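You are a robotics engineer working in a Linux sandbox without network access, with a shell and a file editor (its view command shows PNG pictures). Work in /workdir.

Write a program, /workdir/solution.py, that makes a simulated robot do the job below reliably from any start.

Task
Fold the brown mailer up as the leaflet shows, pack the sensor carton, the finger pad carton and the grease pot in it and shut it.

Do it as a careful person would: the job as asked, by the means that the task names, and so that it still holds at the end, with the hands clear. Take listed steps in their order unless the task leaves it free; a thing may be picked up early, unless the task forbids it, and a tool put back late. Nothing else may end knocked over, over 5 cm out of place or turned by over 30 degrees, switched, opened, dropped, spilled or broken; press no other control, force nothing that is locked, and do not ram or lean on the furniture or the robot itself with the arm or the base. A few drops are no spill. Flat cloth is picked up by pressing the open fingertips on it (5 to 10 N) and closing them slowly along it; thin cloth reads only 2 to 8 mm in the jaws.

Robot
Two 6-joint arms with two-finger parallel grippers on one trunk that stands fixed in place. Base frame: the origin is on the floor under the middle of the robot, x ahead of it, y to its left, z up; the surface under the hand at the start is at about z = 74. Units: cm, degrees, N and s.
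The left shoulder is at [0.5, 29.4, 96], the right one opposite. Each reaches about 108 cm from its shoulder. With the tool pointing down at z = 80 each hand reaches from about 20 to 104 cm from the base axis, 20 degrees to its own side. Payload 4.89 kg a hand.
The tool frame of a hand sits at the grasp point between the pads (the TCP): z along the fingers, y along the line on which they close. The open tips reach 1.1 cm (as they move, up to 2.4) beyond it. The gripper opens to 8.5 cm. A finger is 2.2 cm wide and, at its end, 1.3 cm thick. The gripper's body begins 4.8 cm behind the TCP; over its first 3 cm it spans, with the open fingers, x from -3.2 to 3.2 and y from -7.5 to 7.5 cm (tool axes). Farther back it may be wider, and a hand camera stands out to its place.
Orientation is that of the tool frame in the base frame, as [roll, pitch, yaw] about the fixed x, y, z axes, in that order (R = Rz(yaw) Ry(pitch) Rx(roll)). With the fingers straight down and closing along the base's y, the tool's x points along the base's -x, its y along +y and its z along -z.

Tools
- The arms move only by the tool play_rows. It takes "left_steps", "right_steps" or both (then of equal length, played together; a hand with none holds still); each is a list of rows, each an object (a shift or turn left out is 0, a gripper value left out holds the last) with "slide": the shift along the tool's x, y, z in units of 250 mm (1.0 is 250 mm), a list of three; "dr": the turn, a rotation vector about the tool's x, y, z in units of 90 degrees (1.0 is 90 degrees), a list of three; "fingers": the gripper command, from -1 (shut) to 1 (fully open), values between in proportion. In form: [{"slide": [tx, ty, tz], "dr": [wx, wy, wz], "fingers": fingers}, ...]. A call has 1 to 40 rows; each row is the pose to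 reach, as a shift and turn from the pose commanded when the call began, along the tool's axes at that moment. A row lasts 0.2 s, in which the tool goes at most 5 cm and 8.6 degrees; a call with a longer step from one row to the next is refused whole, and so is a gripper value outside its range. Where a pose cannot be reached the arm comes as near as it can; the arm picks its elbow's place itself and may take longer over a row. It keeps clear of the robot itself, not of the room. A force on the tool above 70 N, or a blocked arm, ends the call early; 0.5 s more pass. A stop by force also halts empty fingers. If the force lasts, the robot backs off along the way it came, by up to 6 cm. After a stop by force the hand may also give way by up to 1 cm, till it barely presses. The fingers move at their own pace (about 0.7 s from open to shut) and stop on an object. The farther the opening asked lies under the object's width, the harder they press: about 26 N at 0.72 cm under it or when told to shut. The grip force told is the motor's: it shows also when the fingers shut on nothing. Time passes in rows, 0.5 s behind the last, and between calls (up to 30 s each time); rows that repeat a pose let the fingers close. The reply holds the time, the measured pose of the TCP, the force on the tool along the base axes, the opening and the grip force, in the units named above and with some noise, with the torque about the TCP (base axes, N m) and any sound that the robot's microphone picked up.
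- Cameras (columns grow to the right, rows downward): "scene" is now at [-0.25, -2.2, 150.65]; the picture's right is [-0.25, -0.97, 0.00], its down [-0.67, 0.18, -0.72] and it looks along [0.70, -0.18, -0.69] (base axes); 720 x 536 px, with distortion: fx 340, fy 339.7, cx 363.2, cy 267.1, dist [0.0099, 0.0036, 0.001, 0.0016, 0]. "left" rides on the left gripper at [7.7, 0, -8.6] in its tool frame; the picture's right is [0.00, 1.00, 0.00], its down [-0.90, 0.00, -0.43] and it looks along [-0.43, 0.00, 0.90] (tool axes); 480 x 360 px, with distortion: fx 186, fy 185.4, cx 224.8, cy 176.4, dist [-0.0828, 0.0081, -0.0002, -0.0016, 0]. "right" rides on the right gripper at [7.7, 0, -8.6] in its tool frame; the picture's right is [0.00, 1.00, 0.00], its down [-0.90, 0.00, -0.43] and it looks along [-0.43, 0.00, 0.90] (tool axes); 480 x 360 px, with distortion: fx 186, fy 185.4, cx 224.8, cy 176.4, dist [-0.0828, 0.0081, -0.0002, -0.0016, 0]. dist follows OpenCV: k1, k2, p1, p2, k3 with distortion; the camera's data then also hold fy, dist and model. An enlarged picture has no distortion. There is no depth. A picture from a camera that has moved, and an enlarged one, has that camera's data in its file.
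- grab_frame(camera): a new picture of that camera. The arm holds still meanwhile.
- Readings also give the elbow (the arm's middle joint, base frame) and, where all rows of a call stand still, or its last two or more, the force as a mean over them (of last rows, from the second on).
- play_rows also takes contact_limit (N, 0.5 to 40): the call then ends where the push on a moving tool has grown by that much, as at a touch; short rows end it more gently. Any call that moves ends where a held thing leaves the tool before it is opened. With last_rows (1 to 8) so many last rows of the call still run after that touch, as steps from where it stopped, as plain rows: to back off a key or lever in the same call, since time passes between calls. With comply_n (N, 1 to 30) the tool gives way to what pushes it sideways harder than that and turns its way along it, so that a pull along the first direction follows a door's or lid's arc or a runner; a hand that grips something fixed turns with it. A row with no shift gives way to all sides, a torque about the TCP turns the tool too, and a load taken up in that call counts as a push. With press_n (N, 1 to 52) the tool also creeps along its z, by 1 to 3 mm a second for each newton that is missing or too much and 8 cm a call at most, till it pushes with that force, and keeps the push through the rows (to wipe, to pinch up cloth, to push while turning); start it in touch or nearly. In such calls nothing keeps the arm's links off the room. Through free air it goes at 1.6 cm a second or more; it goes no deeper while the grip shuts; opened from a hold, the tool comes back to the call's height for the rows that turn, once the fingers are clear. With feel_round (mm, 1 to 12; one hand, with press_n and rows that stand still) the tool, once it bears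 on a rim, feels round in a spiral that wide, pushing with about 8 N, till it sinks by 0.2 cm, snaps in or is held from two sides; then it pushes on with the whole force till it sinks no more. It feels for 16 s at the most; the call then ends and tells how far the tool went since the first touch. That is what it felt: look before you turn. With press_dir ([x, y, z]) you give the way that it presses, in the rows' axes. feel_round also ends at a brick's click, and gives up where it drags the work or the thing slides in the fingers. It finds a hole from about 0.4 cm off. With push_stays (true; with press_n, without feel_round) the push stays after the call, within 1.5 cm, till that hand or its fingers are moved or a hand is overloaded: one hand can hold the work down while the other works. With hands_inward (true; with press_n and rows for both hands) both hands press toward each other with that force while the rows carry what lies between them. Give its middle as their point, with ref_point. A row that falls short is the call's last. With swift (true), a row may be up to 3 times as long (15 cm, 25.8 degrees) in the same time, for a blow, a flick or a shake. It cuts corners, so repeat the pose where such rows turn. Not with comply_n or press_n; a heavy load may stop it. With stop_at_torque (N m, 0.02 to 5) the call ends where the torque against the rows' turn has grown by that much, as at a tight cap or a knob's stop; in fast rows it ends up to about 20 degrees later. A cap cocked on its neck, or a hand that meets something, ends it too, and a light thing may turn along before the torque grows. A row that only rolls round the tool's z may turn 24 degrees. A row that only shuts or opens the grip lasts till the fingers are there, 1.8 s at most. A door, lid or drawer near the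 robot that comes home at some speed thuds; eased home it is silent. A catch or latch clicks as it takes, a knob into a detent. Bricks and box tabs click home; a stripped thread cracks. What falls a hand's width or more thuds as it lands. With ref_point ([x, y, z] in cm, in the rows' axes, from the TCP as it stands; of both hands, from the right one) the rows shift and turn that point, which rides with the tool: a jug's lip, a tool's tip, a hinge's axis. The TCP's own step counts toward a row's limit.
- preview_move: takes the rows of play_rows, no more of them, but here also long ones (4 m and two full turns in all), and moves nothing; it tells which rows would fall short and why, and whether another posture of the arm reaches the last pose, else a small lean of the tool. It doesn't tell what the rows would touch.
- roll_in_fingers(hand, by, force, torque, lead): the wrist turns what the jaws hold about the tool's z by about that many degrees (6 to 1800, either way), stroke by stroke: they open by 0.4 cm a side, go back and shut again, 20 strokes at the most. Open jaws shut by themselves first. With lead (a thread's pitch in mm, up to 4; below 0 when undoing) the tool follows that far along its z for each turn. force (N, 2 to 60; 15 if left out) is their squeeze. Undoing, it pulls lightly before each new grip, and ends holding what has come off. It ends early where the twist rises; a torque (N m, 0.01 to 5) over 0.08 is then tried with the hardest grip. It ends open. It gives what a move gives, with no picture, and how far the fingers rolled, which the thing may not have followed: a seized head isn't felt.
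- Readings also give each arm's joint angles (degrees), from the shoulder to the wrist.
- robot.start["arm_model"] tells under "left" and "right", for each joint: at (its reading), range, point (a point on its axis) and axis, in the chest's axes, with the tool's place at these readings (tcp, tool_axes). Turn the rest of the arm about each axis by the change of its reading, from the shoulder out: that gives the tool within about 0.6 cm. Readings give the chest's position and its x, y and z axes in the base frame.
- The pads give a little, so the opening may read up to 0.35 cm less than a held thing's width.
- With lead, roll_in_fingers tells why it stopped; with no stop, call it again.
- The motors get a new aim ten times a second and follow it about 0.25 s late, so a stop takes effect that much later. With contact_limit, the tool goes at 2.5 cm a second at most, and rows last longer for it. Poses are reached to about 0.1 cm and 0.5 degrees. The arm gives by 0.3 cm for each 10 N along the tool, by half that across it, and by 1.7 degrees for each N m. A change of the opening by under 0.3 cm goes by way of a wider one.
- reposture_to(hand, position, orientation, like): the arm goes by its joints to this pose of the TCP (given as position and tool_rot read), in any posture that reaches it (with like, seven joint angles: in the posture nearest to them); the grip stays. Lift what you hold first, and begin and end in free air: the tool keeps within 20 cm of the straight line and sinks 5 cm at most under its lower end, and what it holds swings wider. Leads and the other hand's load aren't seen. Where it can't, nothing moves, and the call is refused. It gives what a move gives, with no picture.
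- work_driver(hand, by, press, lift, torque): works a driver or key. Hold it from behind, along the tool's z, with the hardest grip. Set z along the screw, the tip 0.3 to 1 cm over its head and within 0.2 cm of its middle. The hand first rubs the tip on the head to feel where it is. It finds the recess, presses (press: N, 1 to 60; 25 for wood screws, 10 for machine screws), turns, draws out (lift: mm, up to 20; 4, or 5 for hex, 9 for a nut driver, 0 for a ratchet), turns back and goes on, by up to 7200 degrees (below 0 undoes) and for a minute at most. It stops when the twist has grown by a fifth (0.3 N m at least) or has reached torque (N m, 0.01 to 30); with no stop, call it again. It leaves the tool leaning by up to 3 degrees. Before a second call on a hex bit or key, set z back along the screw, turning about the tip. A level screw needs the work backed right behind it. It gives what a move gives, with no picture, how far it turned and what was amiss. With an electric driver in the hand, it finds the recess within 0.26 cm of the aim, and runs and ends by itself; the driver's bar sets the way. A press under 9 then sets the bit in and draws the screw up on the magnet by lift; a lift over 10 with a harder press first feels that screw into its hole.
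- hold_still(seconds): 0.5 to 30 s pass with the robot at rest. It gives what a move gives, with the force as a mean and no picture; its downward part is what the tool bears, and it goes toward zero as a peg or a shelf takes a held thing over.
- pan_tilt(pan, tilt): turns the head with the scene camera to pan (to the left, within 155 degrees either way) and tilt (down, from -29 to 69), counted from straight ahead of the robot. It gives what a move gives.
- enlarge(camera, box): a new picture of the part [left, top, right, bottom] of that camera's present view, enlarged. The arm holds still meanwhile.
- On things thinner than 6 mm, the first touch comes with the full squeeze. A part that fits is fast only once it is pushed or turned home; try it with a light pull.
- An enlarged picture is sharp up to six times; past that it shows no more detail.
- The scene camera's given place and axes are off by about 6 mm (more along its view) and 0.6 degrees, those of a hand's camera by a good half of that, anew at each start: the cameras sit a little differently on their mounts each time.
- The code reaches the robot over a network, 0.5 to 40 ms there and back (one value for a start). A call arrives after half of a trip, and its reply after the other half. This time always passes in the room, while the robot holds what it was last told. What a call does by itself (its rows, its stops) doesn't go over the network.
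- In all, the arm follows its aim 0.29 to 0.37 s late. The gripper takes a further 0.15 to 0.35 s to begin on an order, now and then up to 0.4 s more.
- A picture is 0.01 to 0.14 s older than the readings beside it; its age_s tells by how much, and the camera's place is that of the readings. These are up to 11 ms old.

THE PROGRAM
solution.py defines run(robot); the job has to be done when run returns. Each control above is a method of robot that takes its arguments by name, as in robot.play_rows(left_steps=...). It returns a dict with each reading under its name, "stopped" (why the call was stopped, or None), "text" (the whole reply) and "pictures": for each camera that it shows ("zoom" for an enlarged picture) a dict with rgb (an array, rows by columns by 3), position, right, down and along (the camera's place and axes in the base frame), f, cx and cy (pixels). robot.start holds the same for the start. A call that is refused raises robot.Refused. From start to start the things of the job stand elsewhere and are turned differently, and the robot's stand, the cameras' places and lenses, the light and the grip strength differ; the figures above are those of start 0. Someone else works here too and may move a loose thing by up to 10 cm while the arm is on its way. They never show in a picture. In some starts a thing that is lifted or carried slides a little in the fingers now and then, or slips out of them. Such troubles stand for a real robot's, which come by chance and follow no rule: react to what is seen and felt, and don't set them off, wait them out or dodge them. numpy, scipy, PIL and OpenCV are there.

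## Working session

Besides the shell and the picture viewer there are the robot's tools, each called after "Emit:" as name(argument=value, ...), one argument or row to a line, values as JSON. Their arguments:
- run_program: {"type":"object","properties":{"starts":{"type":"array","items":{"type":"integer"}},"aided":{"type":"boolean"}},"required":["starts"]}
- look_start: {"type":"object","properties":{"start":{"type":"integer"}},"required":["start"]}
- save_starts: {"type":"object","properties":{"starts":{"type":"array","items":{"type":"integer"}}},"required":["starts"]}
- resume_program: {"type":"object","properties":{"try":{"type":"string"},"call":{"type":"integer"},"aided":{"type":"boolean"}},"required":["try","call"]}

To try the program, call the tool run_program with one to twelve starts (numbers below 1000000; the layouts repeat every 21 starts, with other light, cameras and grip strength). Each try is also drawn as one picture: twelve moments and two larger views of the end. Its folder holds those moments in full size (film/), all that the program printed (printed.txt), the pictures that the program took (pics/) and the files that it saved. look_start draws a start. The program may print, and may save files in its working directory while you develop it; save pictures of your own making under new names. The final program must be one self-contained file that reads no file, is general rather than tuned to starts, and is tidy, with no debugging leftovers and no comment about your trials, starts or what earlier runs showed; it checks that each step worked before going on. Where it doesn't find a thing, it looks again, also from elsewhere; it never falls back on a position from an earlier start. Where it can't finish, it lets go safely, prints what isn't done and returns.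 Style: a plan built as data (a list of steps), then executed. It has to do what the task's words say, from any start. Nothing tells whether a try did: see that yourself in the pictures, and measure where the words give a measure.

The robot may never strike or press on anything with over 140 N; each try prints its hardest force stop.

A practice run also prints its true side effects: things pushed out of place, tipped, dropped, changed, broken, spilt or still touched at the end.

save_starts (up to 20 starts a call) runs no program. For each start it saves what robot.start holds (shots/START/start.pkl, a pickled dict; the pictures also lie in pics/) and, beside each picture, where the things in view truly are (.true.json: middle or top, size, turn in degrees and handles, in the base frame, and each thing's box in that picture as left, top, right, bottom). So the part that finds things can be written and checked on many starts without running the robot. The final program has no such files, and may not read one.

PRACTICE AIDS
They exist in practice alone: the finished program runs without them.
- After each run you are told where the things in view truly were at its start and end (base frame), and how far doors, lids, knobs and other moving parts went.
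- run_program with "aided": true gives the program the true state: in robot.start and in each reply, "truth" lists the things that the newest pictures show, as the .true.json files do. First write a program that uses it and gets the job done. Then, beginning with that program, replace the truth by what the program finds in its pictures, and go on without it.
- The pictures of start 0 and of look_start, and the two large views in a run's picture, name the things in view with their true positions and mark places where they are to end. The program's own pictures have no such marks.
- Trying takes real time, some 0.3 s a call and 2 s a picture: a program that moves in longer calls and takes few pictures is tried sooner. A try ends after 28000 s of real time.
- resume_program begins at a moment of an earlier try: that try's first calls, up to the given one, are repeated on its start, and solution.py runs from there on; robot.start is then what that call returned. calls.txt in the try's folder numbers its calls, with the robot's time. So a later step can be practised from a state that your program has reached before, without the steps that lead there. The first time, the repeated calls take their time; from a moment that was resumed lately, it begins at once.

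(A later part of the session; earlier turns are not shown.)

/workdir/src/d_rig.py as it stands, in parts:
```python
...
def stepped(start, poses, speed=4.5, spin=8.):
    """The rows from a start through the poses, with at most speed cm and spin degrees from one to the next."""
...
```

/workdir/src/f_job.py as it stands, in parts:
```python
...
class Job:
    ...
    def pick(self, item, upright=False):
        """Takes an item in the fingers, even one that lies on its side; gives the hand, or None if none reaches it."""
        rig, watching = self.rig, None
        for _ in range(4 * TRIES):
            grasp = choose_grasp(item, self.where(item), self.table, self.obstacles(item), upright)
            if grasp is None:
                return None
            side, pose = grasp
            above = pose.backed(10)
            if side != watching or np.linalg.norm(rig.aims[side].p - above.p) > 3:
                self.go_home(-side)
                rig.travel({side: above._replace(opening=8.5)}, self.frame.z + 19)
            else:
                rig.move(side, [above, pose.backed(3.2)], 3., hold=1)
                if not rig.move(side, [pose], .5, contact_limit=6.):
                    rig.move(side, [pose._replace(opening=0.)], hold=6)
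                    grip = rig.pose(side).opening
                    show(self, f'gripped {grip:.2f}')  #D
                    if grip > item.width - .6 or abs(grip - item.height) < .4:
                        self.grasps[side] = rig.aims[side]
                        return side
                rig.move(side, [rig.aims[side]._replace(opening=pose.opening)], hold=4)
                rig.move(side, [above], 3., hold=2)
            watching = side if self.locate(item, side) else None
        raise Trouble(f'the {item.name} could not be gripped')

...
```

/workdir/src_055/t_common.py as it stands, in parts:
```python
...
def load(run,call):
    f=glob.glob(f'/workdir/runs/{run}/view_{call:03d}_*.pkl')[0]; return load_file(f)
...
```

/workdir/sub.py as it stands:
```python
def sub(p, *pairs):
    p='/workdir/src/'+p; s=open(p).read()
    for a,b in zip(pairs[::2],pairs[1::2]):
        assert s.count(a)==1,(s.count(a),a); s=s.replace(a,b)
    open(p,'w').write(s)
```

Emit:
run_program(
  starts=[240,241,243,244,246,247,249,250],
  aided=true,
)

```text
start 240: the program ran to its end; ended at 1087 s after 451 calls; force stops 0; side effects: none; picture: runs/056_start240/film.png
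truly, at the start (base frame, cm): brown mailer middle [73.3, -17.4, 74.1], turned 21.0 degrees; sensor carton middle [86.5, 16.4, 75.1], turned 131.0 degrees; brown mailer inside top [73.2, -17.0, 74.2], turned 21.0 degrees; finger pad carton middle [94.0, 11.0, 75.0], turned -41.0 degrees; grease pot middle [58.9, -35.7, 75.2], turned 52.0 degrees; brown mailer left inner wall middle [57.2, -23.7, 74.1], turned to -0.0 degrees (shut 90.0, open 0.0); brown mailer left wall top middle [59.8, -22.7, 74.1], turned to -0.0 degrees (shut 90.0, open 0.0); brown mailer left front ear middle [65.8, -28.4, 74.1], turned to -0.0 degrees (shut 90.0, open 0.0); brown mailer left outer wall middle [62.4, -21.6, 74.1], turned to -0.0 degrees (shut 90.0, open 0.0); brown mailer left back ear middle [60.3, -14.4, 74.1], turned to 0.0 degrees (shut 90.0, open 0.0); brown mailer tuck flap middle [65.1, 3.6, 74.1], turned to -0.0 degrees (shut 90.0, open 0.0); brown mailer front wall middle [76.1, -24.5, 74.1], turned to 0.0 degrees (shut 90.0, open 0.0); brown mailer left lid wing middle [58.2, -6.7, 74.1], turned to 0.0 degrees (shut 90.0, open 0.0); brown mailer right lid wing middle [77.2, 0.7, 74.1], turned to 0.0 degrees (shut 90.0, open 0.0); brown mailer lid middle [67.7, -3.1, 74.1], turned to -0.0 degrees (shut 90.0, open 0.0); brown mailer back wall middle [70.5, -10.2, 74.1], turned to -0.0 degrees (shut 90.0, open 0.0)
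truly, at the end (base frame, cm): brown mailer middle [62.2, -17.0, 74.1], turned -100.0 degrees; brown mailer right wall top middle [60.6, -25.7, 79.3], turned to 92.0 degrees (shut 90.0, open 0.0); shallow arm cover middle [70.0, 62.9, 76.3], turned -135.0 degrees; brown mailer right outer wall middle [60.5, -26.0, 76.7], turned to 89.5 degrees (shut 90.0, open 0.0); brown mailer right lid wing middle [60.6, -25.1, 77.2], turned to 90.1 degrees (shut 90.0, open 0.0); brown mailer right inner wall middle [60.6, -25.4, 76.8], turned to 87.2 degrees (shut 90.0, open 0.0); brown mailer lid middle [62.1, -17.0, 79.1], turned to 90.5 degrees (shut 90.0, open 0.0); brown mailer front wall middle [57.0, -16.1, 76.7], turned to 87.7 degrees (shut 90.0, open 0.0); brown mailer tuck flap middle [57.3, -16.1, 76.7], turned to 89.0 degrees (shut 90.0, open 0.0)
truly, parts that move: brown mailer left inner wall turns from 90 (shut) to 0 (open) degrees: -0 at the start, -50.5 to 104.4 on the way, 89.8 at the end; brown mailer left wall top turns from 90 (shut) to 0 (open) degrees: -0 at the start, -0.1 to 110.6 on the way, 89.4 at the end; brown mailer left front ear turns from 90 (shut) to 0 (open) degrees: -0 at the start, -56.1 to 161.9 on the way, 89.4 at the end; brown mailer left outer wall turns from 90 (shut) to 0 (open) degrees: -0 at the start, -0.3 to 89.9 on the way, 89.5 at the end; brown mailer left back ear turns from 90 (shut) to 0 (open) degrees: 0 at the start, -74.8 to 150 on the way, 89.5 at the end; brown mailer tuck flap turns from 90 (shut) to 0 (open) degrees: -0 at the start, -5.2 to 137.5 on the way, 89 at the end; brown mailer front wall turns from 90 (shut) to 0 (open) degrees: 0 at the start, 0 to 156.6 on the way, 87.7 at the end; brown mailer left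 lid wing turns from 90 (shut) to 0 (open) degrees: 0 at the start, 0 to 144.8 on the way, 88.8 at the end
The mailer is folded, packed and shut.

start 241: the program ran to its end; ended at 1072 s after 438 calls; force stops 0; side effects: none; picture: runs/056_start241/film.png
truly, at the start (base frame, cm): brown mailer middle [66.2, -15.5, 74.1], turned -122.0 degrees; sensor carton middle [94.8, -1.0, 75.1], turned -81.0 degrees; brown mailer inside top [66.5, -15.7, 74.2], turned -122.0 degrees; finger pad carton middle [87.6, 19.1, 75.0], turned 163.0 degrees; grease pot middle [69.8, -39.6, 75.2], turned -21.0 degrees; brown mailer right inner wall middle [57.0, -30.2, 74.1], turned to -0.0 degrees (shut 90.0, open 0.0); brown mailer right wall top middle [58.5, -27.8, 74.1], turned to -0.0 degrees (shut 90.0, open 0.0); brown mailer right outer wall middle [60.0, -25.4, 74.1], turned to -0.0 degrees (shut 90.0, open 0.0); brown mailer right front ear middle [53.9, -20.9, 74.1], turned to -0.0 degrees (shut 90.0, open 0.0); brown mailer right back ear middle [66.7, -28.9, 74.1], turned to 0.0 degrees (shut 90.0, open 0.0); brown mailer right lid wing middle [73.9, -32.3, 74.1], turned to 0.0 degrees (shut 90.0, open 0.0); brown mailer front wall middle [59.7, -11.4, 74.1], turned to 0.0 degrees (shut 90.0, open 0.0); brown mailer back wall middle [72.7, -19.6, 74.1], turned to -0.0 degrees (shut 90.0, open 0.0); brown mailer left front ear middle [65.6, -2.2, 74.1], turned to -0.0 degrees (shut 90.0, open 0.0); brown mailer lid middle [79.1, -23.6, 74.1], turned to -0.0 degrees (shut 90.0, open 0.0); brown mailer left inner wall middle [75.3, -0.8, 74.1], turned to -0.0 degrees (shut 90.0, open 0.0)
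truly, at the end (base frame, cm): brown mailer middle [58.2, -21.7, 74.1], turned -101.0 degrees; brown mailer right wall top middle [56.5, -30.4, 79.3], turned to 89.8 degrees (shut 90.0, open 0.0); brown mailer right outer wall middle [56.5, -30.6, 76.7], turned to 89.5 degrees (shut 90.0, open 0.0); brown mailer right lid wing middle [56.5, -29.8, 77.3], turned to 89.6 degrees (shut 90.0, open 0.0); brown mailer right inner wall middle [56.6, -30.1, 76.8], turned to 89.4 degrees (shut 90.0, open 0.0); shallow arm cover middle [66.5, 59.4, 76.3], turned -135.0 degrees; brown mailer lid middle [58.2, -21.7, 79.2], turned to 89.8 degrees (shut 90.0, open 0.0); brown mailer tuck flap middle [53.3, -20.8, 76.8], turned to 89.8 degrees (shut 90.0, open 0.0); brown mailer front wall middle [53.1, -20.7, 76.7], turned to 89.0 degrees (shut 90.0, open 0.0); brown mailer back wall middle [63.1, -22.6, 76.7], turned to 91.5 degrees (shut 90.0, open 0.0); masking tape middle [74.5, -69.8, 75.2], turned -135.0 degrees
truly, parts that move: brown mailer right inner wall turns from 90 (shut) to 0 (open) degrees: -0 at the start, -40.1 to 102.9 on the way, 89.4 at the end; brown mailer right wall top turns from 90 (shut) to 0 (open) degrees: -0 at the start, -0 to 100.5 on the way, 89.8 at the end; brown mailer right outer wall turns from 90 (shut) to 0 (open) degrees: -0 at the start, -0.3 to 90.3 on the way, 89.5 at the end; brown mailer right front ear turns from 90 (shut) to 0 (open) degrees: -0 at the start, -57.7 to 165 on the way, 89.4 at the end; brown mailer right back ear turns from 90 (shut) to 0 (open) degrees: 0 at the start, -41.4 to 154.9 on the way, 89.5 at the end; brown mailer right lid wing turns from 90 (shut) to 0 (open) degrees: 0 at the start, 0 to 151.1 on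 the way, 89.6 at the end; brown mailer front wall turns from 90 (shut) to 0 (open) degrees: 0 at the start, 0 to 157.1 on the way, 89 at the end; brown mailer back wall turns from 90 (shut) to 0 (open) degrees: -0 at the start, -0 to 161.7 on the way, 91.5 at the end
Trying to pack the finger pad carton at the left end: the arms cannot take that way.
The mailer is folded, packed and shut.

start 243: the program ran to its end; ended at 1224 s after 506 calls; force stops 0; side effects: none; picture: runs/056_start243/film.png
truly, at the start (base frame, cm): brown mailer middle [64.6, 37.9, 74.1], turned -114.0 degrees; sensor carton middle [54.9, 72.5, 75.1], turned 137.0 degrees; brown mailer inside top [65.0, 37.7, 74.2], turned -114.0 degrees; finger pad carton middle [81.7, 70.7, 75.0], turned -57.0 degrees; grease pot middle [69.2, 6.8, 75.2], turned -130.0 degrees; brown mailer right inner wall middle [57.5, 22.1, 74.1], turned to -0.0 degrees (shut 90.0, open 0.0); brown mailer right wall top middle [58.6, 24.7, 74.1], turned to -0.0 degrees (shut 90.0, open 0.0); brown mailer left front ear middle [62.3, 51.1, 74.1], turned to -0.0 degrees (shut 90.0, open 0.0); brown mailer right back ear middle [66.9, 24.7, 74.1], turned to 0.0 degrees (shut 90.0, open 0.0); brown mailer front wall middle [57.6, 41.1, 74.1], turned to 0.0 degrees (shut 90.0, open 0.0); brown mailer right lid wing middle [74.5, 22.3, 74.1], turned to 0.0 degrees (shut 90.0, open 0.0); brown mailer right outer wall middle [59.8, 27.2, 74.1], turned to -0.0 degrees (shut 90.0, open 0.0); brown mailer right front ear middle [53.2, 30.9, 74.1], turned to -0.0 degrees (shut 90.0, open 0.0); brown mailer left outer wall middle [69.4, 48.5, 74.1], turned to -0.0 degrees (shut 90.0, open 0.0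); brown mailer left wall top middle [70.6, 51.1, 74.1], turned to -0.0 degrees (shut 90.0, open 0.0); brown mailer left inner wall middle [71.7, 53.6, 74.1], turned to -0.0 degrees (shut 90.0, open 0.0)
truly, at the end (base frame, cm): brown mailer middle [61.2, 25.6, 74.1], turned -73.0 degrees; brown mailer left wall top middle [58.5, 34.0, 79.3], turned to 89.1 degrees (shut 90.0, open 0.0); brown mailer left lid wing middle [58.6, 33.4, 77.3], turned to 88.8 degrees (shut 90.0, open 0.0); brown mailer left outer wall middle [58.5, 34.3, 76.7], turned to 89.5 degrees (shut 90.0, open 0.0); brown mailer left inner wall middle [58.6, 33.8, 76.8], turned to 90.1 degrees (shut 90.0, open 0.0); brown mailer lid middle [61.2, 25.6, 79.2], turned to 89.9 degrees (shut 90.0, open 0.0); brown mailer tuck flap middle [56.4, 24.1, 76.8], turned to 89.7 degrees (shut 90.0, open 0.0); brown mailer front wall middle [56.3, 24.0, 76.7], turned to 89.0 degrees (shut 90.0, open 0.0); brown mailer back wall middle [66.0, 27.1, 76.7], turned to 91.5 degrees (shut 90.0, open 0.0); brown mailer right wall top middle [63.8, 17.1, 79.3], turned to 89.8 degrees (shut 90.0, open 0.0)
truly, parts that move: brown mailer right inner wall turns from 90 (shut) to 0 (open) degrees: -0 at the start, -52 to 106.9 on the way, 89.4 at the end; brown mailer right wall top turns from 90 (shut) to 0 (open) degrees: -0 at the start, -0 to 108.8 on the way, 89.8 at the end; brown mailer left front ear turns from 90 (shut) to 0 (open) degrees: -0 at the start, -54.5 to 160 on the way, 89.4 at the end; brown mailer right back ear turns from 90 (shut) to 0 (open) degrees: 0 at the start, -76.7 to 154.8 on the way, 89.5 at the end; brown mailer front wall turns from 90 (shut) to 0 (open) degrees: 0 at the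 start, 0 to 156.2 on the way, 89 at the end; brown mailer right lid wing turns from 90 (shut) to 0 (open) degrees: 0 at the start, 0 to 148.6 on the way, 88.8 at the end; brown mailer right outer wall turns from 90 (shut) to 0 (open) degrees: -0 at the start, -0.3 to 90.2 on the way, 89.5 at the end; brown mailer right front ear turns from 90 (shut) to 0 (open) degrees: -0 at the start, -54.5 to 162.6 on the way, 89.4 at the end
Trying to shut the lid: the lid has caught on something.
Trying to shut the lid: the lid has caught on something.
Trying to shut the lid: the lid has caught on something.
The mailer is folded, packed and shut.

start 244: the program ran to its end; ended at 1154 s after 453 calls; force stops 0; side effects: none; picture: runs/056_start244/film.png
truly, at the start (base frame, cm): brown mailer middle [77.7, -16.5, 74.1], turned 70.0 degrees; sensor carton middle [84.3, 7.8, 75.1], turned -88.0 degrees; brown mailer inside top [77.4, -16.4, 74.2], turned 70.0 degrees; finger pad carton middle [96.0, 10.7, 75.0], turned 144.0 degrees; grease pot middle [51.8, -25.1, 75.2], turned -15.0 degrees; brown mailer left inner wall middle [71.9, -32.8, 74.1], turned to -0.0 degrees (shut 90.0, open 0.0); brown mailer left wall top middle [72.8, -30.2, 74.1], turned to -0.0 degrees (shut 90.0, open 0.0); brown mailer left outer wall middle [73.8, -27.5, 74.1], turned to -0.0 degrees (shut 90.0, open 0.0); brown mailer left back ear middle [66.9, -24.3, 74.1], turned to 0.0 degrees (shut 90.0, open 0.0); brown mailer left front ear middle [81.1, -29.5, 74.1], turned to -0.0 degrees (shut 90.0, open 0.0); brown mailer right lid wing middle [66.7, -1.7, 74.1], turned to 0.0 degrees (shut 90.0, open 0.0); brown mailer left lid wing middle [59.8, -20.8,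 74.1], turned to 0.0 degrees (shut 90.0, open 0.0); masking tape middle [78.0, -66.3, 75.2], turned -135.0 degrees; brown mailer right back ear middle [74.4, -3.6, 74.1], turned to 0.0 degrees (shut 90.0, open 0.0); brown mailer right inner wall middle [83.6, -0.2, 74.1], turned to 0.0 degrees (shut 90.0, open 0.0); brown mailer right wall top middle [82.7, -2.8, 74.1], turned to -0.0 degrees (shut 90.0, open 0.0)
truly, at the end (base frame, cm): brown mailer middle [53.9, -26.0, 74.1], turned -103.0 degrees; brown mailer right wall top middle [51.9, -34.6, 79.3], turned to 89.0 degrees (shut 90.0, open 0.0); brown mailer right outer wall middle [51.8, -34.8, 76.7], turned to 89.5 degrees (shut 90.0, open 0.0); brown mailer right lid wing middle [51.9, -34.0, 77.2], turned to 90.3 degrees (shut 90.0, open 0.0); brown mailer right inner wall middle [51.9, -34.3, 76.8], turned to 90.2 degrees (shut 90.0, open 0.0); brown mailer lid middle [53.9, -26.0, 79.1], turned to 90.8 degrees (shut 90.0, open 0.0); brown mailer front wall middle [48.9, -24.8, 76.7], turned to 89.0 degrees (shut 90.0, open 0.0); brown mailer tuck flap middle [49.1, -24.8, 76.6], turned to 88.8 degrees (shut 90.0, open 0.0); brown mailer back wall middle [58.8, -27.1, 76.7], turned to 91.5 degrees (shut 90.0, open 0.0); shallow arm cover middle [70.0, 62.9, 76.3], turned -135.0 degrees; brown mailer left wall top middle [55.9, -17.3, 79.3], turned to 93.0 degrees (shut 90.0, open 0.0); brown mailer left lid wing middle [55.7, -17.9, 77.2], turned to 88.8 degrees (shut 90.0, open 0.0); brown mailer left inner wall middle [55.8, -17.6, 76.7], turned to 86.2 degrees (shut 90.0, open 0.0); brown mailer left front ear middle [53.0, -16.7, 76.6], turned to 89.4 degrees (shut 90.0, open 0.0); brown mailer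 left outer wall middle [56.0, -17.1, 76.7], turned to 89.5 degrees (shut 90.0, open 0.0)
truly, parts that move: brown mailer left inner wall turns from 90 (shut) to 0 (open) degrees: -0 at the start, -47.9 to 105.4 on the way, 86.2 at the end; brown mailer left wall top turns from 90 (shut) to 0 (open) degrees: -0 at the start, -0.1 to 105.4 on the way, 93 at the end; brown mailer left outer wall turns from 90 (shut) to 0 (open) degrees: -0 at the start, -0.3 to 90.7 on the way, 89.5 at the end; brown mailer left back ear turns from 90 (shut) to 0 (open) degrees: 0 at the start, -76.6 to 153.1 on the way, 89.5 at the end; brown mailer left front ear turns from 90 (shut) to 0 (open) degrees: -0 at the start, -56.2 to 160.2 on the way, 89.4 at the end; brown mailer right lid wing turns from 90 (shut) to 0 (open) degrees: 0 at the start, 0 to 152.4 on the way, 90.3 at the end; brown mailer left lid wing turns from 90 (shut) to 0 (open) degrees: 0 at the start, 0 to 148 on the way, 88.8 at the end; brown mailer right back ear turns from 90 (shut) to 0 (open) degrees: 0 at the start, -43 to 150.8 on the way, 89.5 at the end
The mailer is folded, packed and shut.

start 246: the program ran to its end; ended at 1169 s after 463 calls; force stops 0; side effects: none; picture: runs/056_start246/film.png
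truly, at the start (base frame, cm): brown mailer middle [82.4, -3.2, 74.1], turned 74.0 degrees; sensor carton middle [99.5, 22.4, 75.1], turned 119.0 degrees; brown mailer inside top [82.0, -3.1, 74.2], turned 74.0 degrees; finger pad carton middle [106.9, 17.7, 75.0], turned 13.0 degrees; grease pot middle [58.2, -19.6, 75.2], turned -6.0 degrees; brown mailer left inner wall middle [77.6, -19.8, 74.1], turned to -0.0 degrees (shut 90.0, open 0.0); brown mailer left wall top middle [78.4, -17.2, 74.1], turned to -0.0 degrees (shut 90.0, open 0.0); brown mailer left back ear middle [72.1, -11.7, 74.1], turned to 0.0 degrees (shut 90.0, open 0.0); brown mailer left outer wall middle [79.2, -14.4, 74.1], turned to -0.0 degrees (shut 90.0, open 0.0); brown mailer left lid wing middle [64.7, -8.7, 74.1], turned to 0.0 degrees (shut 90.0, open 0.0); brown mailer left front ear middle [86.6, -15.9, 74.1], turned to -0.0 degrees (shut 90.0, open 0.0); brown mailer tuck flap middle [60.7, 3.0, 74.1], turned to -0.0 degrees (shut 90.0, open 0.0); brown mailer right lid wing middle [70.3, 10.8, 74.1], turned to 0.0 degrees (shut 90.0, open 0.0); brown mailer lid middle [67.7, 1.0, 74.1], turned to -0.0 degrees (shut 90.0, open 0.0); brown mailer back wall middle [75.0, -1.1, 74.1], turned to -0.0 degrees (shut 90.0, open 0.0); mailer leaflet middle [104.2, -34.1, 87.3], turned -138.0 degrees
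truly, at the end (base frame, cm): brown mailer middle [61.7, -17.7, 74.1], turned -103.0 degrees; brown mailer right wall top middle [59.7, -26.3, 79.3], turned to 89.1 degrees (shut 90.0, open 0.0); brown mailer right outer wall middle [59.6, -26.5, 76.7], turned to 89.5 degrees (shut 90.0, open 0.0); brown mailer right lid wing middle [59.7, -25.7, 77.3], turned to 88.8 degrees (shut 90.0, open 0.0); brown mailer right inner wall middle [59.7, -26.0, 76.8], turned to 90.1 degrees (shut 90.0, open 0.0); brown mailer lid middle [61.7, -17.7, 79.2], turned to 89.6 degrees (shut 90.0, open 0.0); brown mailer tuck flap middle [56.9, -16.5, 76.8], turned to 90.0 degrees (shut 90.0, open 0.0); brown mailer front wall middle [56.7, -16.5, 76.7], turned to 88.4 degrees (shut 90.0, open 0.0)
truly, parts that move: brown mailer left inner wall turns from 90 (shut) to 0 (open) degrees: -0 at the start, -6.2 to 105.8 on the way, 89.4 at the end; brown mailer left wall top turns from 90 (shut) to 0 (open) degrees: -0 at the start, -0 to 96.5 on the way, 89.8 at the end; brown mailer left back ear turns from 90 (shut) to 0 (open) degrees: 0 at the start, -74.6 to 154.7 on the way, 89.5 at the end; brown mailer left outer wall turns from 90 (shut) to 0 (open) degrees: -0 at the start, -0.3 to 90.8 on the way, 89.5 at the end; brown mailer left lid wing turns from 90 (shut) to 0 (open) degrees: 0 at the start, 0 to 148.5 on the way, 88.8 at the end; brown mailer left front ear turns from 90 (shut) to 0 (open) degrees: -0 at the start, -66 to 162 on the way, 89.4 at the end; brown mailer tuck flap turns from 90 (shut) to 0 (open) degrees: -0 at the start, -2.4 to 139.3 on the way, 90 at the end; brown mailer right lid wing turns from 90 (shut) to 0 (open) degrees: 0 at the start, 0 to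 148 on the way, 88.8 at the end
The mailer is folded, packed and shut.

start 247: the program ran to its end; ended at 1116 s after 461 calls; force stops 0; side effects: none; picture: runs/056_start247/film.png
truly, at the start (base frame, cm): brown mailer middle [78.5, -18.4, 74.1], turned 18.0 degrees; sensor carton middle [105.7, 16.0, 75.1], turned 149.0 degrees; brown mailer inside top [78.4, -18.1, 74.2], turned 18.0 degrees; finger pad carton middle [89.1, 15.7, 75.0], turned -123.0 degrees; grease pot middle [57.1, -17.7, 75.2], turned -55.0 degrees; brown mailer left inner wall middle [62.1, -23.9, 74.1], turned to -0.0 degrees (shut 90.0, open 0.0); brown mailer left wall top middle [64.7, -23.0, 74.1], turned to -0.0 degrees (shut 90.0, open 0.0); brown mailer left outer wall middle [67.4, -22.1, 74.1], turned to -0.0 degrees (shut 90.0, open 0.0); brown mailer left front ear middle [70.4, -29.1, 74.1], turned to -0.0 degrees (shut 90.0, open 0.0); brown mailer left back ear middle [65.6, -14.8, 74.1], turned to 0.0 degrees (shut 90.0, open 0.0); brown mailer left lid wing middle [64.0, -7.0, 74.1], turned to 0.0 degrees (shut 90.0, open 0.0); brown mailer front wall middle [80.9, -25.7, 74.1], turned to 0.0 degrees (shut 90.0, open 0.0); brown mailer tuck flap middle [71.4, 3.0, 74.1], turned to -0.0 degrees (shut 90.0, open 0.0); brown mailer back wall middle [76.1, -11.1, 74.1], turned to -0.0 degrees (shut 90.0, open 0.0); brown mailer lid middle [73.7, -3.9, 74.1], turned to -0.0 degrees (shut 90.0, open 0.0); brown mailer right lid wing middle [83.3, -0.6, 74.1], turned to 0.0 degrees (shut 90.0, open 0.0)
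truly, at the end (base frame, cm): brown mailer middle [63.2, -14.5, 74.1], turned -103.0 degrees; brown mailer right wall top middle [61.2, -23.2, 79.3], turned to 89.3 degrees (shut 90.0, open 0.0); brown mailer right outer wall middle [61.2, -23.4, 76.7], turned to 89.5 degrees (shut 90.0, open 0.0); brown mailer right lid wing middle [61.2, -22.6, 77.2], turned to 88.8 degrees (shut 90.0, open 0.0); brown mailer right inner wall middle [61.3, -22.9, 76.8], turned to 89.9 degrees (shut 90.0, open 0.0); shallow arm cover middle [73.5, 66.5, 76.3], turned -135.0 degrees
truly, parts that move: brown mailer left inner wall turns from 90 (shut) to 0 (open) degrees: -0 at the start, -46.7 to 93.1 on the way, 90.7 at the end; brown mailer left wall top turns from 90 (shut) to 0 (open) degrees: -0 at the start, -0 to 108.7 on the way, 88.5 at the end; brown mailer left outer wall turns from 90 (shut) to 0 (open) degrees: -0 at the start, -0.3 to 90.4 on the way, 89.5 at the end; brown mailer left front ear turns from 90 (shut) to 0 (open) degrees: -0 at the start, -66.7 to 159.3 on the way, 89.5 at the end; brown mailer left back ear turns from 90 (shut) to 0 (open) degrees: 0 at the start, -74.5 to 156 on the way, 89.5 at the end; brown mailer left lid wing turns from 90 (shut) to 0 (open) degrees: 0 at the start, 0 to 151.7 on the way, 89.8 at the end; brown mailer front wall turns from 90 (shut) to 0 (open) degrees: 0 at the start, 0 to 159.6 on the way, 89 at the end; brown mailer tuck flap turns from 90 (shut) to 0 (open) degrees: -0 at the start, -2.2 to 138.8 on the way, 89.4 at the end
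The mailer is folded, packed and shut.

start 249: the program ran to its end; ended at 1118 s after 444 calls; force stops 0; side effects: none; picture: runs/056_start249/film.png
truly, at the start (base frame, cm): brown mailer middle [83.6, -2.5, 74.1], turned 146.0 degrees; sensor carton middle [93.1, 19.0, 75.1], turned -34.0 degrees; brown mailer inside top [83.3, -2.8, 74.2], turned 146.0 degrees; finger pad carton middle [103.2, 8.5, 75.0], turned 62.0 degrees; grease pot middle [68.8, -31.4, 75.2], turned -62.0 degrees; brown mailer right inner wall middle [69.2, 7.1, 74.1], turned to -0.0 degrees (shut 90.0, open 0.0); brown mailer right wall top middle [71.5, 5.6, 74.1], turned to -0.0 degrees (shut 90.0, open 0.0); brown mailer tuck flap middle [71.0, -21.2, 74.1], turned to -0.0 degrees (shut 90.0, open 0.0); brown mailer right outer wall middle [73.9, 4.0, 74.1], turned to -0.0 degrees (shut 90.0, open 0.0); brown mailer right front ear middle [78.6, 9.9, 74.1], turned to -0.0 degrees (shut 90.0, open 0.0); brown mailer lid middle [75.0, -15.2, 74.1], turned to -0.0 degrees (shut 90.0, open 0.0); brown mailer right back ear middle [70.2, -2.6, 74.1], turned to 0.0 degrees (shut 90.0, open 0.0); brown mailer left lid wing middle [83.4, -21.0, 74.1], turned to 0.0 degrees (shut 90.0, open 0.0); brown mailer right lid wing middle [66.5, -9.6, 74.1], turned to 0.0 degrees (shut 90.0, open 0.0); brown mailer back wall middle [79.3, -8.9, 74.1], turned to -0.0 degrees (shut 90.0, open 0.0); brown mailer left back ear middle [88.5, -14.9, 74.1], turned to 0.0 degrees (shut 90.0, open 0.0)
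truly, at the end (base frame, cm): brown mailer middle [63.7, -21.1, 74.1], turned -101.0 degrees; brown mailer right wall top middle [62.0, -29.8, 79.3], turned to 95.6 degrees (shut 90.0, open 0.0); brown mailer right lid wing middle [61.9, -29.2, 77.5], turned to 89.0 degrees (shut 90.0, open 0.0); brown mailer right outer wall middle [62.0, -30.1, 76.7], turned to 89.5 degrees (shut 90.0, open 0.0); brown mailer right inner wall middle [62.1, -29.6, 76.7], turned to 83.5 degrees (shut 90.0, open 0.0); brown mailer lid middle [63.7, -21.1, 79.4], turned to 87.8 degrees (shut 90.0, open 0.0); brown mailer tuck flap middle [58.8, -20.2, 77.1], turned to 91.7 degrees (shut 90.0, open 0.0); brown mailer front wall middle [58.6, -20.1, 76.7], turned to 88.5 degrees (shut 90.0, open 0.0); shallow arm cover middle [77.1, 62.9, 76.3], turned -135.0 degrees; brown mailer back wall middle [68.6, -22.1, 76.7], turned to 91.5 degrees (shut 90.0, open 0.0)
truly, parts that move: brown mailer right inner wall turns from 90 (shut) to 0 (open) degrees: -0 at the start, -39.2 to 104.8 on the way, 83.5 at the end; brown mailer right wall top turns from 90 (shut) to 0 (open) degrees: -0 at the start, -0 to 105 on the way, 95.6 at the end; brown mailer tuck flap turns from 90 (shut) to 0 (open) degrees: -0 at the start, -2.5 to 138.7 on the way, 91.7 at the end; brown mailer right outer wall turns from 90 (shut) to 0 (open) degrees: -0 at the start, -0.2 to 89.9 on the way, 89.5 at the end; brown mailer right front ear turns from 90 (shut) to 0 (open) degrees: -0 at the start, -57.6 to 158.6 on the way, 89.4 at the end; brown mailer lid turns from 90 (shut) to 0 (open) degrees: -0 at the start, -73.5 to 88 on the way, 87.8 at the end; brown mailer right back ear turns from 90 (shut) to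 0 (open) degrees: 0 at the start, -42.3 to 152.3 on the way, 89.5 at the end; brown mailer left lid wing turns from 90 (shut) to 0 (open) degrees: 0 at the start, 0 to 150.7 on the way, 89.2 at the end
The mailer is folded, packed and shut.

start 250: the program ran to its end; ended at 1074 s after 445 calls; force stops 0; side effects: none; picture: runs/056_start250/film.png
truly, at the start (base frame, cm): brown mailer middle [71.7, -23.9, 74.1], turned 14.0 degrees; sensor carton middle [81.5, 5.7, 75.1], turned -17.0 degrees; brown mailer inside top [71.6, -23.5, 74.2], turned 14.0 degrees; finger pad carton middle [100.4, 8.3, 75.0], turned -123.0 degrees; grease pot middle [50.5, -30.8, 75.2], turned -150.0 degrees; brown mailer tuck flap middle [66.4, -2.0, 74.1], turned to -0.0 degrees (shut 90.0, open 0.0); brown mailer left front ear middle [62.8, -33.8, 74.1], turned to -0.0 degrees (shut 90.0, open 0.0); brown mailer left inner wall middle [54.9, -28.0, 74.1], turned to -0.0 degrees (shut 90.0, open 0.0); brown mailer left wall top middle [57.6, -27.3, 74.1], turned to -0.0 degrees (shut 90.0, open 0.0); brown mailer left outer wall middle [60.4, -26.7, 74.1], turned to -0.0 degrees (shut 90.0, open 0.0); brown mailer lid middle [68.1, -9.1, 74.1], turned to -0.0 degrees (shut 90.0, open 0.0); brown mailer right lid wing middle [78.0, -6.5, 74.1], turned to 0.0 degrees (shut 90.0, open 0.0); brown mailer front wall middle [73.5, -31.4, 74.1], turned to 0.0 degrees (shut 90.0, open 0.0); brown mailer left lid wing middle [58.2, -11.3, 74.1], turned to 0.0 degrees (shut 90.0, open 0.0); brown mailer left back ear middle [59.2, -19.2, 74.1], turned to 0.0 degrees (shut 90.0, open 0.0); masking tape middle [81.5, -62.7, 75.2], turned -135.0 degrees
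truly, at the end (base frame, cm): brown mailer middle [63.3, -18.9, 74.1], turned -101.0 degrees; brown mailer right wall top middle [61.6, -27.6, 79.3], turned to 89.2 degrees (shut 90.0, open 0.0); brown mailer right outer wall middle [61.6, -27.8, 76.7], turned to 89.5 degrees (shut 90.0, open 0.0); brown mailer right lid wing middle [61.6, -27.0, 77.3], turned to 89.1 degrees (shut 90.0, open 0.0); brown mailer right inner wall middle [61.7, -27.3, 76.8], turned to 90.0 degrees (shut 90.0, open 0.0); shallow arm cover middle [73.5, 66.5, 76.3], turned -135.0 degrees; brown mailer lid middle [63.2, -18.9, 79.3], turned to 89.1 degrees (shut 90.0, open 0.0); brown mailer tuck flap middle [58.4, -17.9, 76.9], turned to 90.5 degrees (shut 90.0, open 0.0); brown mailer front wall middle [58.2, -17.9, 76.7], turned to 89.0 degrees (shut 90.0, open 0.0)
truly, parts that move: brown mailer tuck flap turns from 90 (shut) to 0 (open) degrees: -0 at the start, -1.6 to 137.7 on the way, 90.5 at the end; brown mailer left front ear turns from 90 (shut) to 0 (open) degrees: -0 at the start, -66.9 to 153.3 on the way, 89.4 at the end; brown mailer left inner wall turns from 90 (shut) to 0 (open) degrees: -0 at the start, -46.7 to 105.5 on the way, 87.6 at the end; brown mailer left wall top turns from 90 (shut) to 0 (open) degrees: -0 at the start, -0 to 99.2 on the way, 91.6 at the end; brown mailer left outer wall turns from 90 (shut) to 0 (open) degrees: -0 at the start, -0.3 to 90.3 on the way, 89.5 at the end; brown mailer lid turns from 90 (shut) to 0 (open) degrees: -0 at the start, -72.7 to 89.3 on the way, 89.1 at the end; brown mailer right lid wing turns from 90 (shut) to 0 (open) degrees: 0 at the start, 0 to 150.8 on the way, 89.1 at the end; brown mailer front wall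 turns from 90 (shut) to 0 (open) degrees: 0 at the start, 0 to 159.7 on the way, 89 at the end
The mailer is folded, packed and shut.
```

```bash
cd /workdir; for r in runs/056_*; do n=$(basename $r); echo "-- $n"; grep -E 'TROUBLE|SLIP|UNSAFE|out of reach|topple|TOPPLED|toppling|lies|gripped|aside' $r/log.txt | sed -E "s/'size.*'tilt'/tilt/; s/'foot.*//; s/[rl]F\[[^]]*\]//g; s/ +/ /g" | cut -c1-130 | tr '\n' '|'; echo; done
```

```text
-- 056_start240
#11 38s gripped 3.95 |#56 142s gripped 3.61|TOPPLED {'name': 'grease pot', 'centre': [57.1, -47.5, 76.0], tilt: 86, |cannot topple sensor carton None|#292 712s gripped 3.99|#301 730s aside 2.4 1.0 2.0|#312 750s aside 5.3 1.0 2.0 s(5.3 0.7 1.3 1)|#320 769s gripped 3.61|#329 788s aside -3.0 0.6 1.8|#340 808s aside -5.9 0.4 1.8 f(-5.7 0.3 1.2 1)|#348 830s gripped 2.38|#358 849s lies [5.3 1. ]|#359 849s lies [-6.3 0.4]|#360 849s lies [-0.8 0.6]|
-- 056_start241
#11 37s gripped 3.96|#32 87s gripped 0.01|#40 102s gripped 3.97|TOPPLED {'name': 'grease pot', 'centre': [70.3, -49.0, 75.9], tilt: 86, |cannot topple sensor carton None|#266 653s gripped 4.00 TF=21|#275 674s aside 2.1 0.4 2.0 |#286 694s aside 5.4 0.5 2.0 s(5.4 0.2 1.4 -2)|UNSAFE gap 43.7 [(-1, 6.6, 178)]|TROUBLE the arms cannot take that way ['pack:1753', 'put_in:1768', 'pick:1387', 'move:832', 'play:808']|#303 739s gripped 3.64|#312 758s aside -2.7 0.1 1.8|#323 778s aside -5.8 -0.1 1.8 f(-5.6 -0.1 1.2 0)|#333 802s gripped 2.39 |#343 822s lies [5.5 0.4]|#344 822s lies [-6. -0.]|#345 822s lies [-0.7 -0.1]|
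-- 056_start243
#11 38s gripped 3.93|TOPPLED {'name': 'grease pot', 'centre': [74.4, -3.9, 76.0], tilt: 86, |TOPPLED {'name': 'sensor carton', 'centre': [54.7, 72.7, 76.0], tilt: 90, |#265 658s gripped 2.21|#274 679s aside 3.1 0.3 2.9|#285 700s aside 3.7 0.3 2.8 s(3.2 -0.7 2.3 -5)|#294 712s aside 3.8 0.4 2.8|#303 724s aside 5.1 0.2 3.1 s(4.4 -0.8 2.2 -7)|#311 746s gripped 3.60|#320 768s aside -2.5 0.7 1.8|#331 789s aside -5.7 0.7 1.8 f(-5.7 0.5 1.3 -1)|#339 808s gripped 2.39|#349 826s lies [5.4 0.1]|#350 826s lies [-5.8 0.7]|#351 826s lies [ 0.4 -0.1]|TROUBLE the lid has caught on something ['shut_lid:1902', 'ease:1893']|TROUBLE the lid has caught on something ['shut_lid:1902', 'ease:1893']|TROUBLE the lid has caught on something ['shut_lid:1902', 'ease:1893']|
-- 056_start244
#11 44s gripped 3.96|#55 168s gripped 5.46|TOPPLED {'name': 'grease pot', 'centre': [65.0, -61.6, 76.0], tilt: 86, |cannot topple finger pad carton None|#294 756s gripped 3.99 TF=22|#303 776s aside 2.2 0.8 2.0|#314 797s aside 5.5 0.7 2.1 s(5.5 0.3 1.3 -2)|#322 818s gripped 3.60|#331 838s aside -2.6 0.6 1.8|#342 859s aside -5.6 0.5 1.9 f(-5.4 0.4 1.2 0)|#350 881s gripped 2.40|#360 902s lies [5.6 0.7]|#361 902s lies [-6. 0.6]|#362 902s lies [-0.2 0.2]|
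-- 056_start246
#11 45s gripped 3.91|#57 172s gripped 4.01|#67 192s gripped 5.42|TOPPLED {'name': 'grease pot', 'centre': [71.8, -45.1, 76.0], tilt: 86, |cannot topple finger pad carton None|#303 775s gripped 4.00|#312 795s aside 2.1 0.8 2.0|#323 816s aside 5.5 0.9 2.0 s(5.6 0.7 1.4 1)|#331 836s gripped 3.59|#340 855s aside -2.5 0.7 1.9 |#351 876s aside -5.5 0.6 1.8 f(-5.2 0.5 1.2 -0)|#359 898s gripped 2.39|#369 918s lies [5.6 1. ]|#370 918s lies [-6.1 0.5]|#371 918s lies [-0.5 0.1]|
-- 056_start247
#11 39s gripped 3.95|#55 141s gripped 6.01|TOPPLED {'name': 'grease pot', 'centre': [42.8, -30.8, 76.0], tilt: 86, |cannot topple finger pad carton None|#298 724s gripped 4.00 TF=22|#307 744s aside 2.2 0.8 2.0 |#318 764s aside 5.6 0.8 2.0 s(5.7 0.5 1.4 0)|#330 794s gripped 3.61|#339 813s aside -2.7 1.0 1.8|#350 834s aside -5.5 0.9 1.8 f(-5.2 0.7 1.2 -0)|#358 854s gripped 2.43|#368 874s lies [5.8 0.8]|#369 874s lies [-5.5 0.9]|#370 874s lies [-0.1 0.2]|
-- 056_start249
#11 41s gripped 3.60|#22 70s gripped 3.96|TOPPLED {'name': 'grease pot', 'centre': [72.1, -48.1, 76.0], tilt: 86, |cannot topple sensor carton None|#285 726s gripped 4.01|#294 746s aside 2.5 0.5 2.0|#305 767s aside 5.5 0.5 2.0 s(5.5 0.4 1.4 0)|#313 787s gripped 3.57|#322 806s aside -2.6 0.5 1.8|#333 828s aside -5.6 0.4 1.8 f(-5.4 0.4 1.2 0)|#341 849s gripped 2.41|#351 869s lies [6.1 0.6]|#352 869s lies [-5.5 0.4]|#353 869s lies [-0.3 0.3]|
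-- 056_start250
#11 36s gripped 4.02|#42 110s gripped 3.59|TOPPLED {'name': 'grease pot', 'centre': [41.6, -28.3, 76.0], tilt: 86, |cannot topple sensor carton None|#286 695s gripped 3.98 TF=22|#295 715s aside 2.3 0.6 2.0|#306 735s aside 5.6 0.6 2.0 s(5.6 0.3 1.3 -0)|#314 754s gripped 3.60|#323 774s aside -2.8 0.5 1.9|#334 795s aside -5.3 0.5 1.9 f(-5.3 0.5 1.2 -0)|#342 815s gripped 2.40|#352 833s lies [5.6 0.7]|#353 833s lies [-6.2 0.5]|#354 833s lies [-0.2 0.7]|
```

```bash
cd /workdir; ./sec 056_start249 11 13 140; ./sec 056_start249 13 99 140 | grep -oE '[0-9]+ [a-z ]+[^|]*(RIW|RWT|ROW|L=)[^|]*' | tr '\n' '|'; echo; echo; ./sec 056_start243 18 99 140
```

```text
262 held 1.00 0.18 lF[-1 2 21]|264 V ROW=90 RWT=73|269 astride rF[-5 -1 -0] RFE=89 RIW=68 RWT=96|270 shut o0.60 rF[-7 -2 -2] lF[2 1 23] RIW=105 RWT=76|271 down o0.60 rF[-4 -7 14]|273 open rF[-1 -1 0] RIW=97 RWT=82| !! heard: click|275 top rF[1 -4 19] RIW=83 RWT=96|279 found 0.76 91 rF[-0 0 -0] lF[-1 0 0] e[-0.24 -0.01 0.1]| ex right outer wall 100 4.1/2.4|
363 upright rF[-2 1 -3] L=6 TF=-2 e[-0.11 0.09 -1.2]|364 opened rF[-0 1 -0] L=3 TF=14|394 tuck over L=-46 TF=121|400 found 1.00 -12 67 89 91 rF[0 -1 -0] lF[0 0 0] BW=90 L=-17 TF=64 e[-0.20 0.01 -0.5]|406 shutting L=30|407 shutting L=47|413 shutting L=57|414 shutting rF[1 1 1] L=65|415 shutting L=70 TF=118|417 shutting L=77|418 shutting L=83 TF=94|419 shutting L=88 TF=91|

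403 held 0.93 0.23 rF[1 0 21]|405 shutting L=33|406 shutting rF[-1 -0 23] L=49|407 shutting|408 shutting TF=71|409 shutting rF[2 -0 23] L=52 TF=86|410 shutting TF=104|411 shutting TF=121|412 shutting L=60|413 shutting L=68|414 shutting lF[-2 2 12] TF=117|TROUBLE the lid has caught on something ['shut_lid:1902', 'ease:1893']|414 failed|418 found 0.66 rF[0 -1 -0] lF[-0 1 0] BW=92 L=35 TF=65 e[-0.08 0.05 0.6]| lid -111/0.68 -92/0.68 74/0.65 207/0.69 293/0.99 290/0.95|419 found 1.00 83 47 64 e[-0.07 0.04 0.5]|424 held 0.97 0.36 rF[1 -1 22]|426 shutting|427 shutting L=49|428 shutting|429 shutting TF=68|430 shutting TF=84|431 shutting lF[0 -2 1] TF=101|432 shutting TF=120|433 shutting L=58 TF=117|434 shutting L=67|435 shutting lF[-3 3 10] s(4.8 -1.0 2.2 -34)|TROUBLE the lid has caught on something ['shut_lid:1902', 'ease:1893']|435 failed|439 found 0.88 rF[0 0 0] lF[-1 0 0] L=37 TF=66 e[-0.21 0.27 0.5]| lid -132/0.66 -120/0.67 43/0.53 180/0.68 282/0.98 282/0.95|440 found 0.98 69 67 64 e[-0.10 0.03 0.2]|445 held 0.77 0.37 rF[0 -2 22]|447 shutting L=42|448 shutting L=49|449 shutting|450 shutting TF=70|451 shutting TF=86|452 shutting lF[-0 -2 2] TF=104|453 shutting rF[-0 0 22] TF=121|454 shutting lF[0 -3 4] L=58|455 shutting L=67 TF=124|456 shutting lF[-2 0 8] TF=120|TROUBLE the lid has caught on something ['shut_lid:1902', 'ease:1893']|456 failed|460 found 0.98 rF[-0 -0 -0] lF[0 0 0] L=38 TF=67 e[-0.10 0.11 0.2]| lid -153/0.64 -123/0.65 -110/0.61 186/0.68 282/0.99 281/0.96|461 found 0.98 85 48 64 e[-0.09 0.02 0.3]|466 held 0.96 0.35 rF[-0 1 21]|468 shutting rF[-0 -2 23]|469 shutting L=49|470 shutting|471 shutting|472 shutting TF=82|473 shutting TF=100|474 shutting TF=116|475 shutting lF[3 -1 2] L=57|476 shutting L=66|477 shutting lF[0 2 2] L=71 s(4.6 -0.6 2.2 -58)|478 shutting L=74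 TF=99|479 shutting L=79|480 shutting lF[1 -0 1] L=84 TF=94|481 shutting rF[1 -0 21] L=90 TF=89|486 found 1.00 rF[-0 0 0] e[-0.08 0.18 0.4]| covers -1 158 178 202 232 265 285 302 316 330 342 353 356 352 lines 3.9 6.3|493 held 1.00 0.21 rF[-1 -1 22]|494 ready|495 squared FW=89|497 off|500 found 1.00 rF[0 1 -0] e[-0.10 0.20 0.3]| covers -1 158 180 205 233 256 274 288 302 313 326 339 350 348 lines 3.3 6.2|506 end|
```

```bash
cd /workdir; cat > src/t32.py <<'EOF'
import re
for d in sorted(glob.glob('/workdir/runs/05[3-6]_*')):
    fs=sorted(glob.glob(d+'/view_*.pkl'))
    if not fs: continue
    t=pickle.load(open(fs[-1],'rb'))['truth']
    g=lambda k:t.get(k,{}).get('now',-1)
    L=open(d+'/log.txt').read(); last=[l for l in L.split('\n') if ' shutting' in l][-1:]
    print(d[-12:],' '.join(f"{''.join(w[0] for w in k.split()).upper()}={g(k):.0f}" for k in ('lid','back wall','tuck flap','front wall','left wall top','right wall top','left lid wing','right lid wing')), re.sub(r'#\d+ \d+s shutting','',last[0]) if last else '')
EOF
./ot t32.py
```

```text
053_start174 L=89 BW=92 TF=91 FW=88 LWT=88 RWT=90 LLW=89 RLW=91  L=89 TF=90
053_start175 L=90 BW=92 TF=90 FW=89 LWT=91 RWT=90 LLW=89 RLW=89  L=90 TF=89
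053_start177 L=91 BW=92 TF=89 FW=86 LWT=89 RWT=88 LLW=89 RLW=89  LLW=89 L=91 TF=89
053_start178 L=91 BW=92 TF=89 FW=89 LWT=90 RWT=93 LLW=89 RLW=89  rF[0 -0 1] LLW=89 L=91 TF=88
053_start181 L=90 BW=92 TF=90 FW=89 LWT=89 RWT=95 LLW=89 RLW=89  rF[0 0 -0] LLW=89 L=90 TF=90
053_start183 L=81 BW=92 TF=97 FW=88 LWT=88 RWT=89 LLW=88 RLW=88  rF[2 3 11] LLW=113 f(-4.6 0.6 1.2 1)
053_start184 L=91 BW=92 TF=89 FW=89 LWT=89 RWT=96 LLW=89 RLW=89  L=91 TF=89
053_start191 L=91 BW=92 TF=89 FW=88 LWT=94 RWT=89 LLW=89 RLW=89  L=91 TF=89
053_start200 L=91 BW=92 TF=89 FW=89 LWT=91 RWT=89 LLW=89 RLW=89  lF[1 0 1] L=91 TF=89
053_start201 L=90 BW=92 TF=89 FW=89 LWT=91 RWT=89 LLW=89 RLW=89  L=90 TF=89
053_start203 L=90 BW=92 TF=90 FW=89 LWT=95 RWT=89 LLW=89 RLW=89  L=90 TF=90
053_start206 L=90 BW=92 TF=90 FW=89 LWT=90 RWT=94 LLW=89 RLW=89  L=90 TF=90
054_start210 L=91 BW=92 TF=89 FW=88 LWT=94 RWT=90 LLW=89 RLW=89  L=91 TF=89
054_start211 L=62 BW=92 TF=98 FW=85 LWT=91 RWT=89 LLW=89 RLW=90  rF[2 2 11]
054_start212 L=90 BW=92 TF=89 FW=89 LWT=91 RWT=89 LLW=89 RLW=89  L=90 TF=89
054_start213 L=90 BW=92 TF=89 FW=89 LWT=88 RWT=89 LLW=89 RLW=89 
054_start214 L=89 BW=92 TF=90 FW=88 LWT=93 RWT=89 LLW=89 RLW=89  L=89 TF=90
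054_start215 L=90 BW=92 TF=90 FW=89 LWT=89 RWT=89 LLW=89 RLW=89  L=90 TF=90
054_start216 L=90 BW=92 TF=90 FW=88 LWT=89 RWT=94 LLW=89 RLW=90  L=90 TF=89
054_start217 L=90 BW=92 TF=90 FW=89 LWT=89 RWT=90 LLW=89 RLW=90  rF[-1 -0 0] L=90 TF=89
054_start218 L=91 BW=92 TF=89 FW=85 LWT=90 RWT=89 LLW=89 RLW=89 
054_start219 L=90 BW=92 TF=89 FW=87 LWT=89 RWT=89 LLW=89 RLW=89  L=91 TF=89
054_start221 L=91 BW=92 TF=89 FW=89 LWT=92 RWT=89 LLW=89 RLW=89  L=91 TF=89
054_start224 L=90 BW=92 TF=89 FW=89 LWT=90 RWT=89 LLW=90 RLW=89  L=90 TF=89
055_start211 L=-33 BW=84 TF=20 FW=85 LWT=90 RWT=1 LLW=0 RLW=0 
055_start220 L=90 BW=92 TF=90 FW=89 LWT=90 RWT=91 LLW=89 RLW=92  rF[1 -1 1] L=90 TF=89
055_start222 L=90 BW=92 TF=90 FW=89 LWT=89 RWT=89 LLW=89 RLW=89  lF[-1 -0 0] L=90 TF=90
055_start223 L=91 BW=92 TF=89 FW=89 LWT=94 RWT=89 LLW=89 RLW=89  rF[-1 0 2] L=91 TF=89
055_start225 L=90 BW=92 TF=90 FW=88 LWT=91 RWT=89 LLW=89 RLW=89  L=90 TF=89
055_start226 L=91 BW=92 TF=89 FW=88 LWT=89 RWT=88 LLW=89 RLW=89  L=91 TF=89
055_start227 L=90 BW=92 TF=90 FW=89 LWT=90 RWT=89 LLW=90 RLW=89  L=90 TF=90
055_start228 L=-36 BW=85 TF=21 FW=85 LWT=89 RWT=89 LLW=0 RLW=0 
055_start229 L=90 BW=92 TF=89 FW=88 LWT=90 RWT=89 LLW=89 RLW=91  L=90 TF=89
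055_start230 L=90 BW=92 TF=89 FW=89 LWT=90 RWT=89 LLW=89 RLW=89  L=90 TF=89
055_start232 L=91 BW=92 TF=89 FW=88 LWT=89 RWT=90 LLW=89 RLW=91  L=91 TF=88
055_start239 L=90 BW=92 TF=90 FW=89 LWT=88 RWT=89 LLW=89 RLW=89  L=90 TF=89
056_start240 L=90 BW=92 TF=89 FW=88 LWT=89 RWT=92 LLW=89 RLW=90  L=91 TF=89
056_start241 L=90 BW=92 TF=90 FW=89 LWT=89 RWT=90 LLW=89 RLW=90  L=90 TF=90
056_start243 L=90 BW=92 TF=90 FW=89 LWT=89 RWT=90 LLW=89 RLW=89  rF[1 -0 21] L=90 TF=89
056_start244 L=91 BW=92 TF=89 FW=89 LWT=93 RWT=89 LLW=89 RLW=90  rF[-1 -0 4] L=91 TF=88
056_start246 L=90 BW=92 TF=90 FW=88 LWT=90 RWT=89 LLW=89 RLW=89  L=90 TF=90
056_start247 L=90 BW=92 TF=89 FW=89 LWT=88 RWT=89 LLW=90 RLW=89  rF[1 -0 1] L=90 TF=89
056_start249 L=88 BW=92 TF=92 FW=88 LWT=89 RWT=96 LLW=89 RLW=89  L=88 TF=91
056_start250 L=89 BW=91 TF=90 FW=89 LWT=92 RWT=89 LLW=89 RLW=89  L=89 TF=90
```

```bash
cd /workdir; python3 - <<'EOF'
from sub import sub
sub('f_job.py', '''            if side != watching or np.linalg.norm(rig.aims[side].p - above.p) > 3:
''', '''            if side != watching or len(stepped(rig.aims[side], [above], 3., 45.)) > 1:
''')
EOF
./build
```

```text
2110 lines
```

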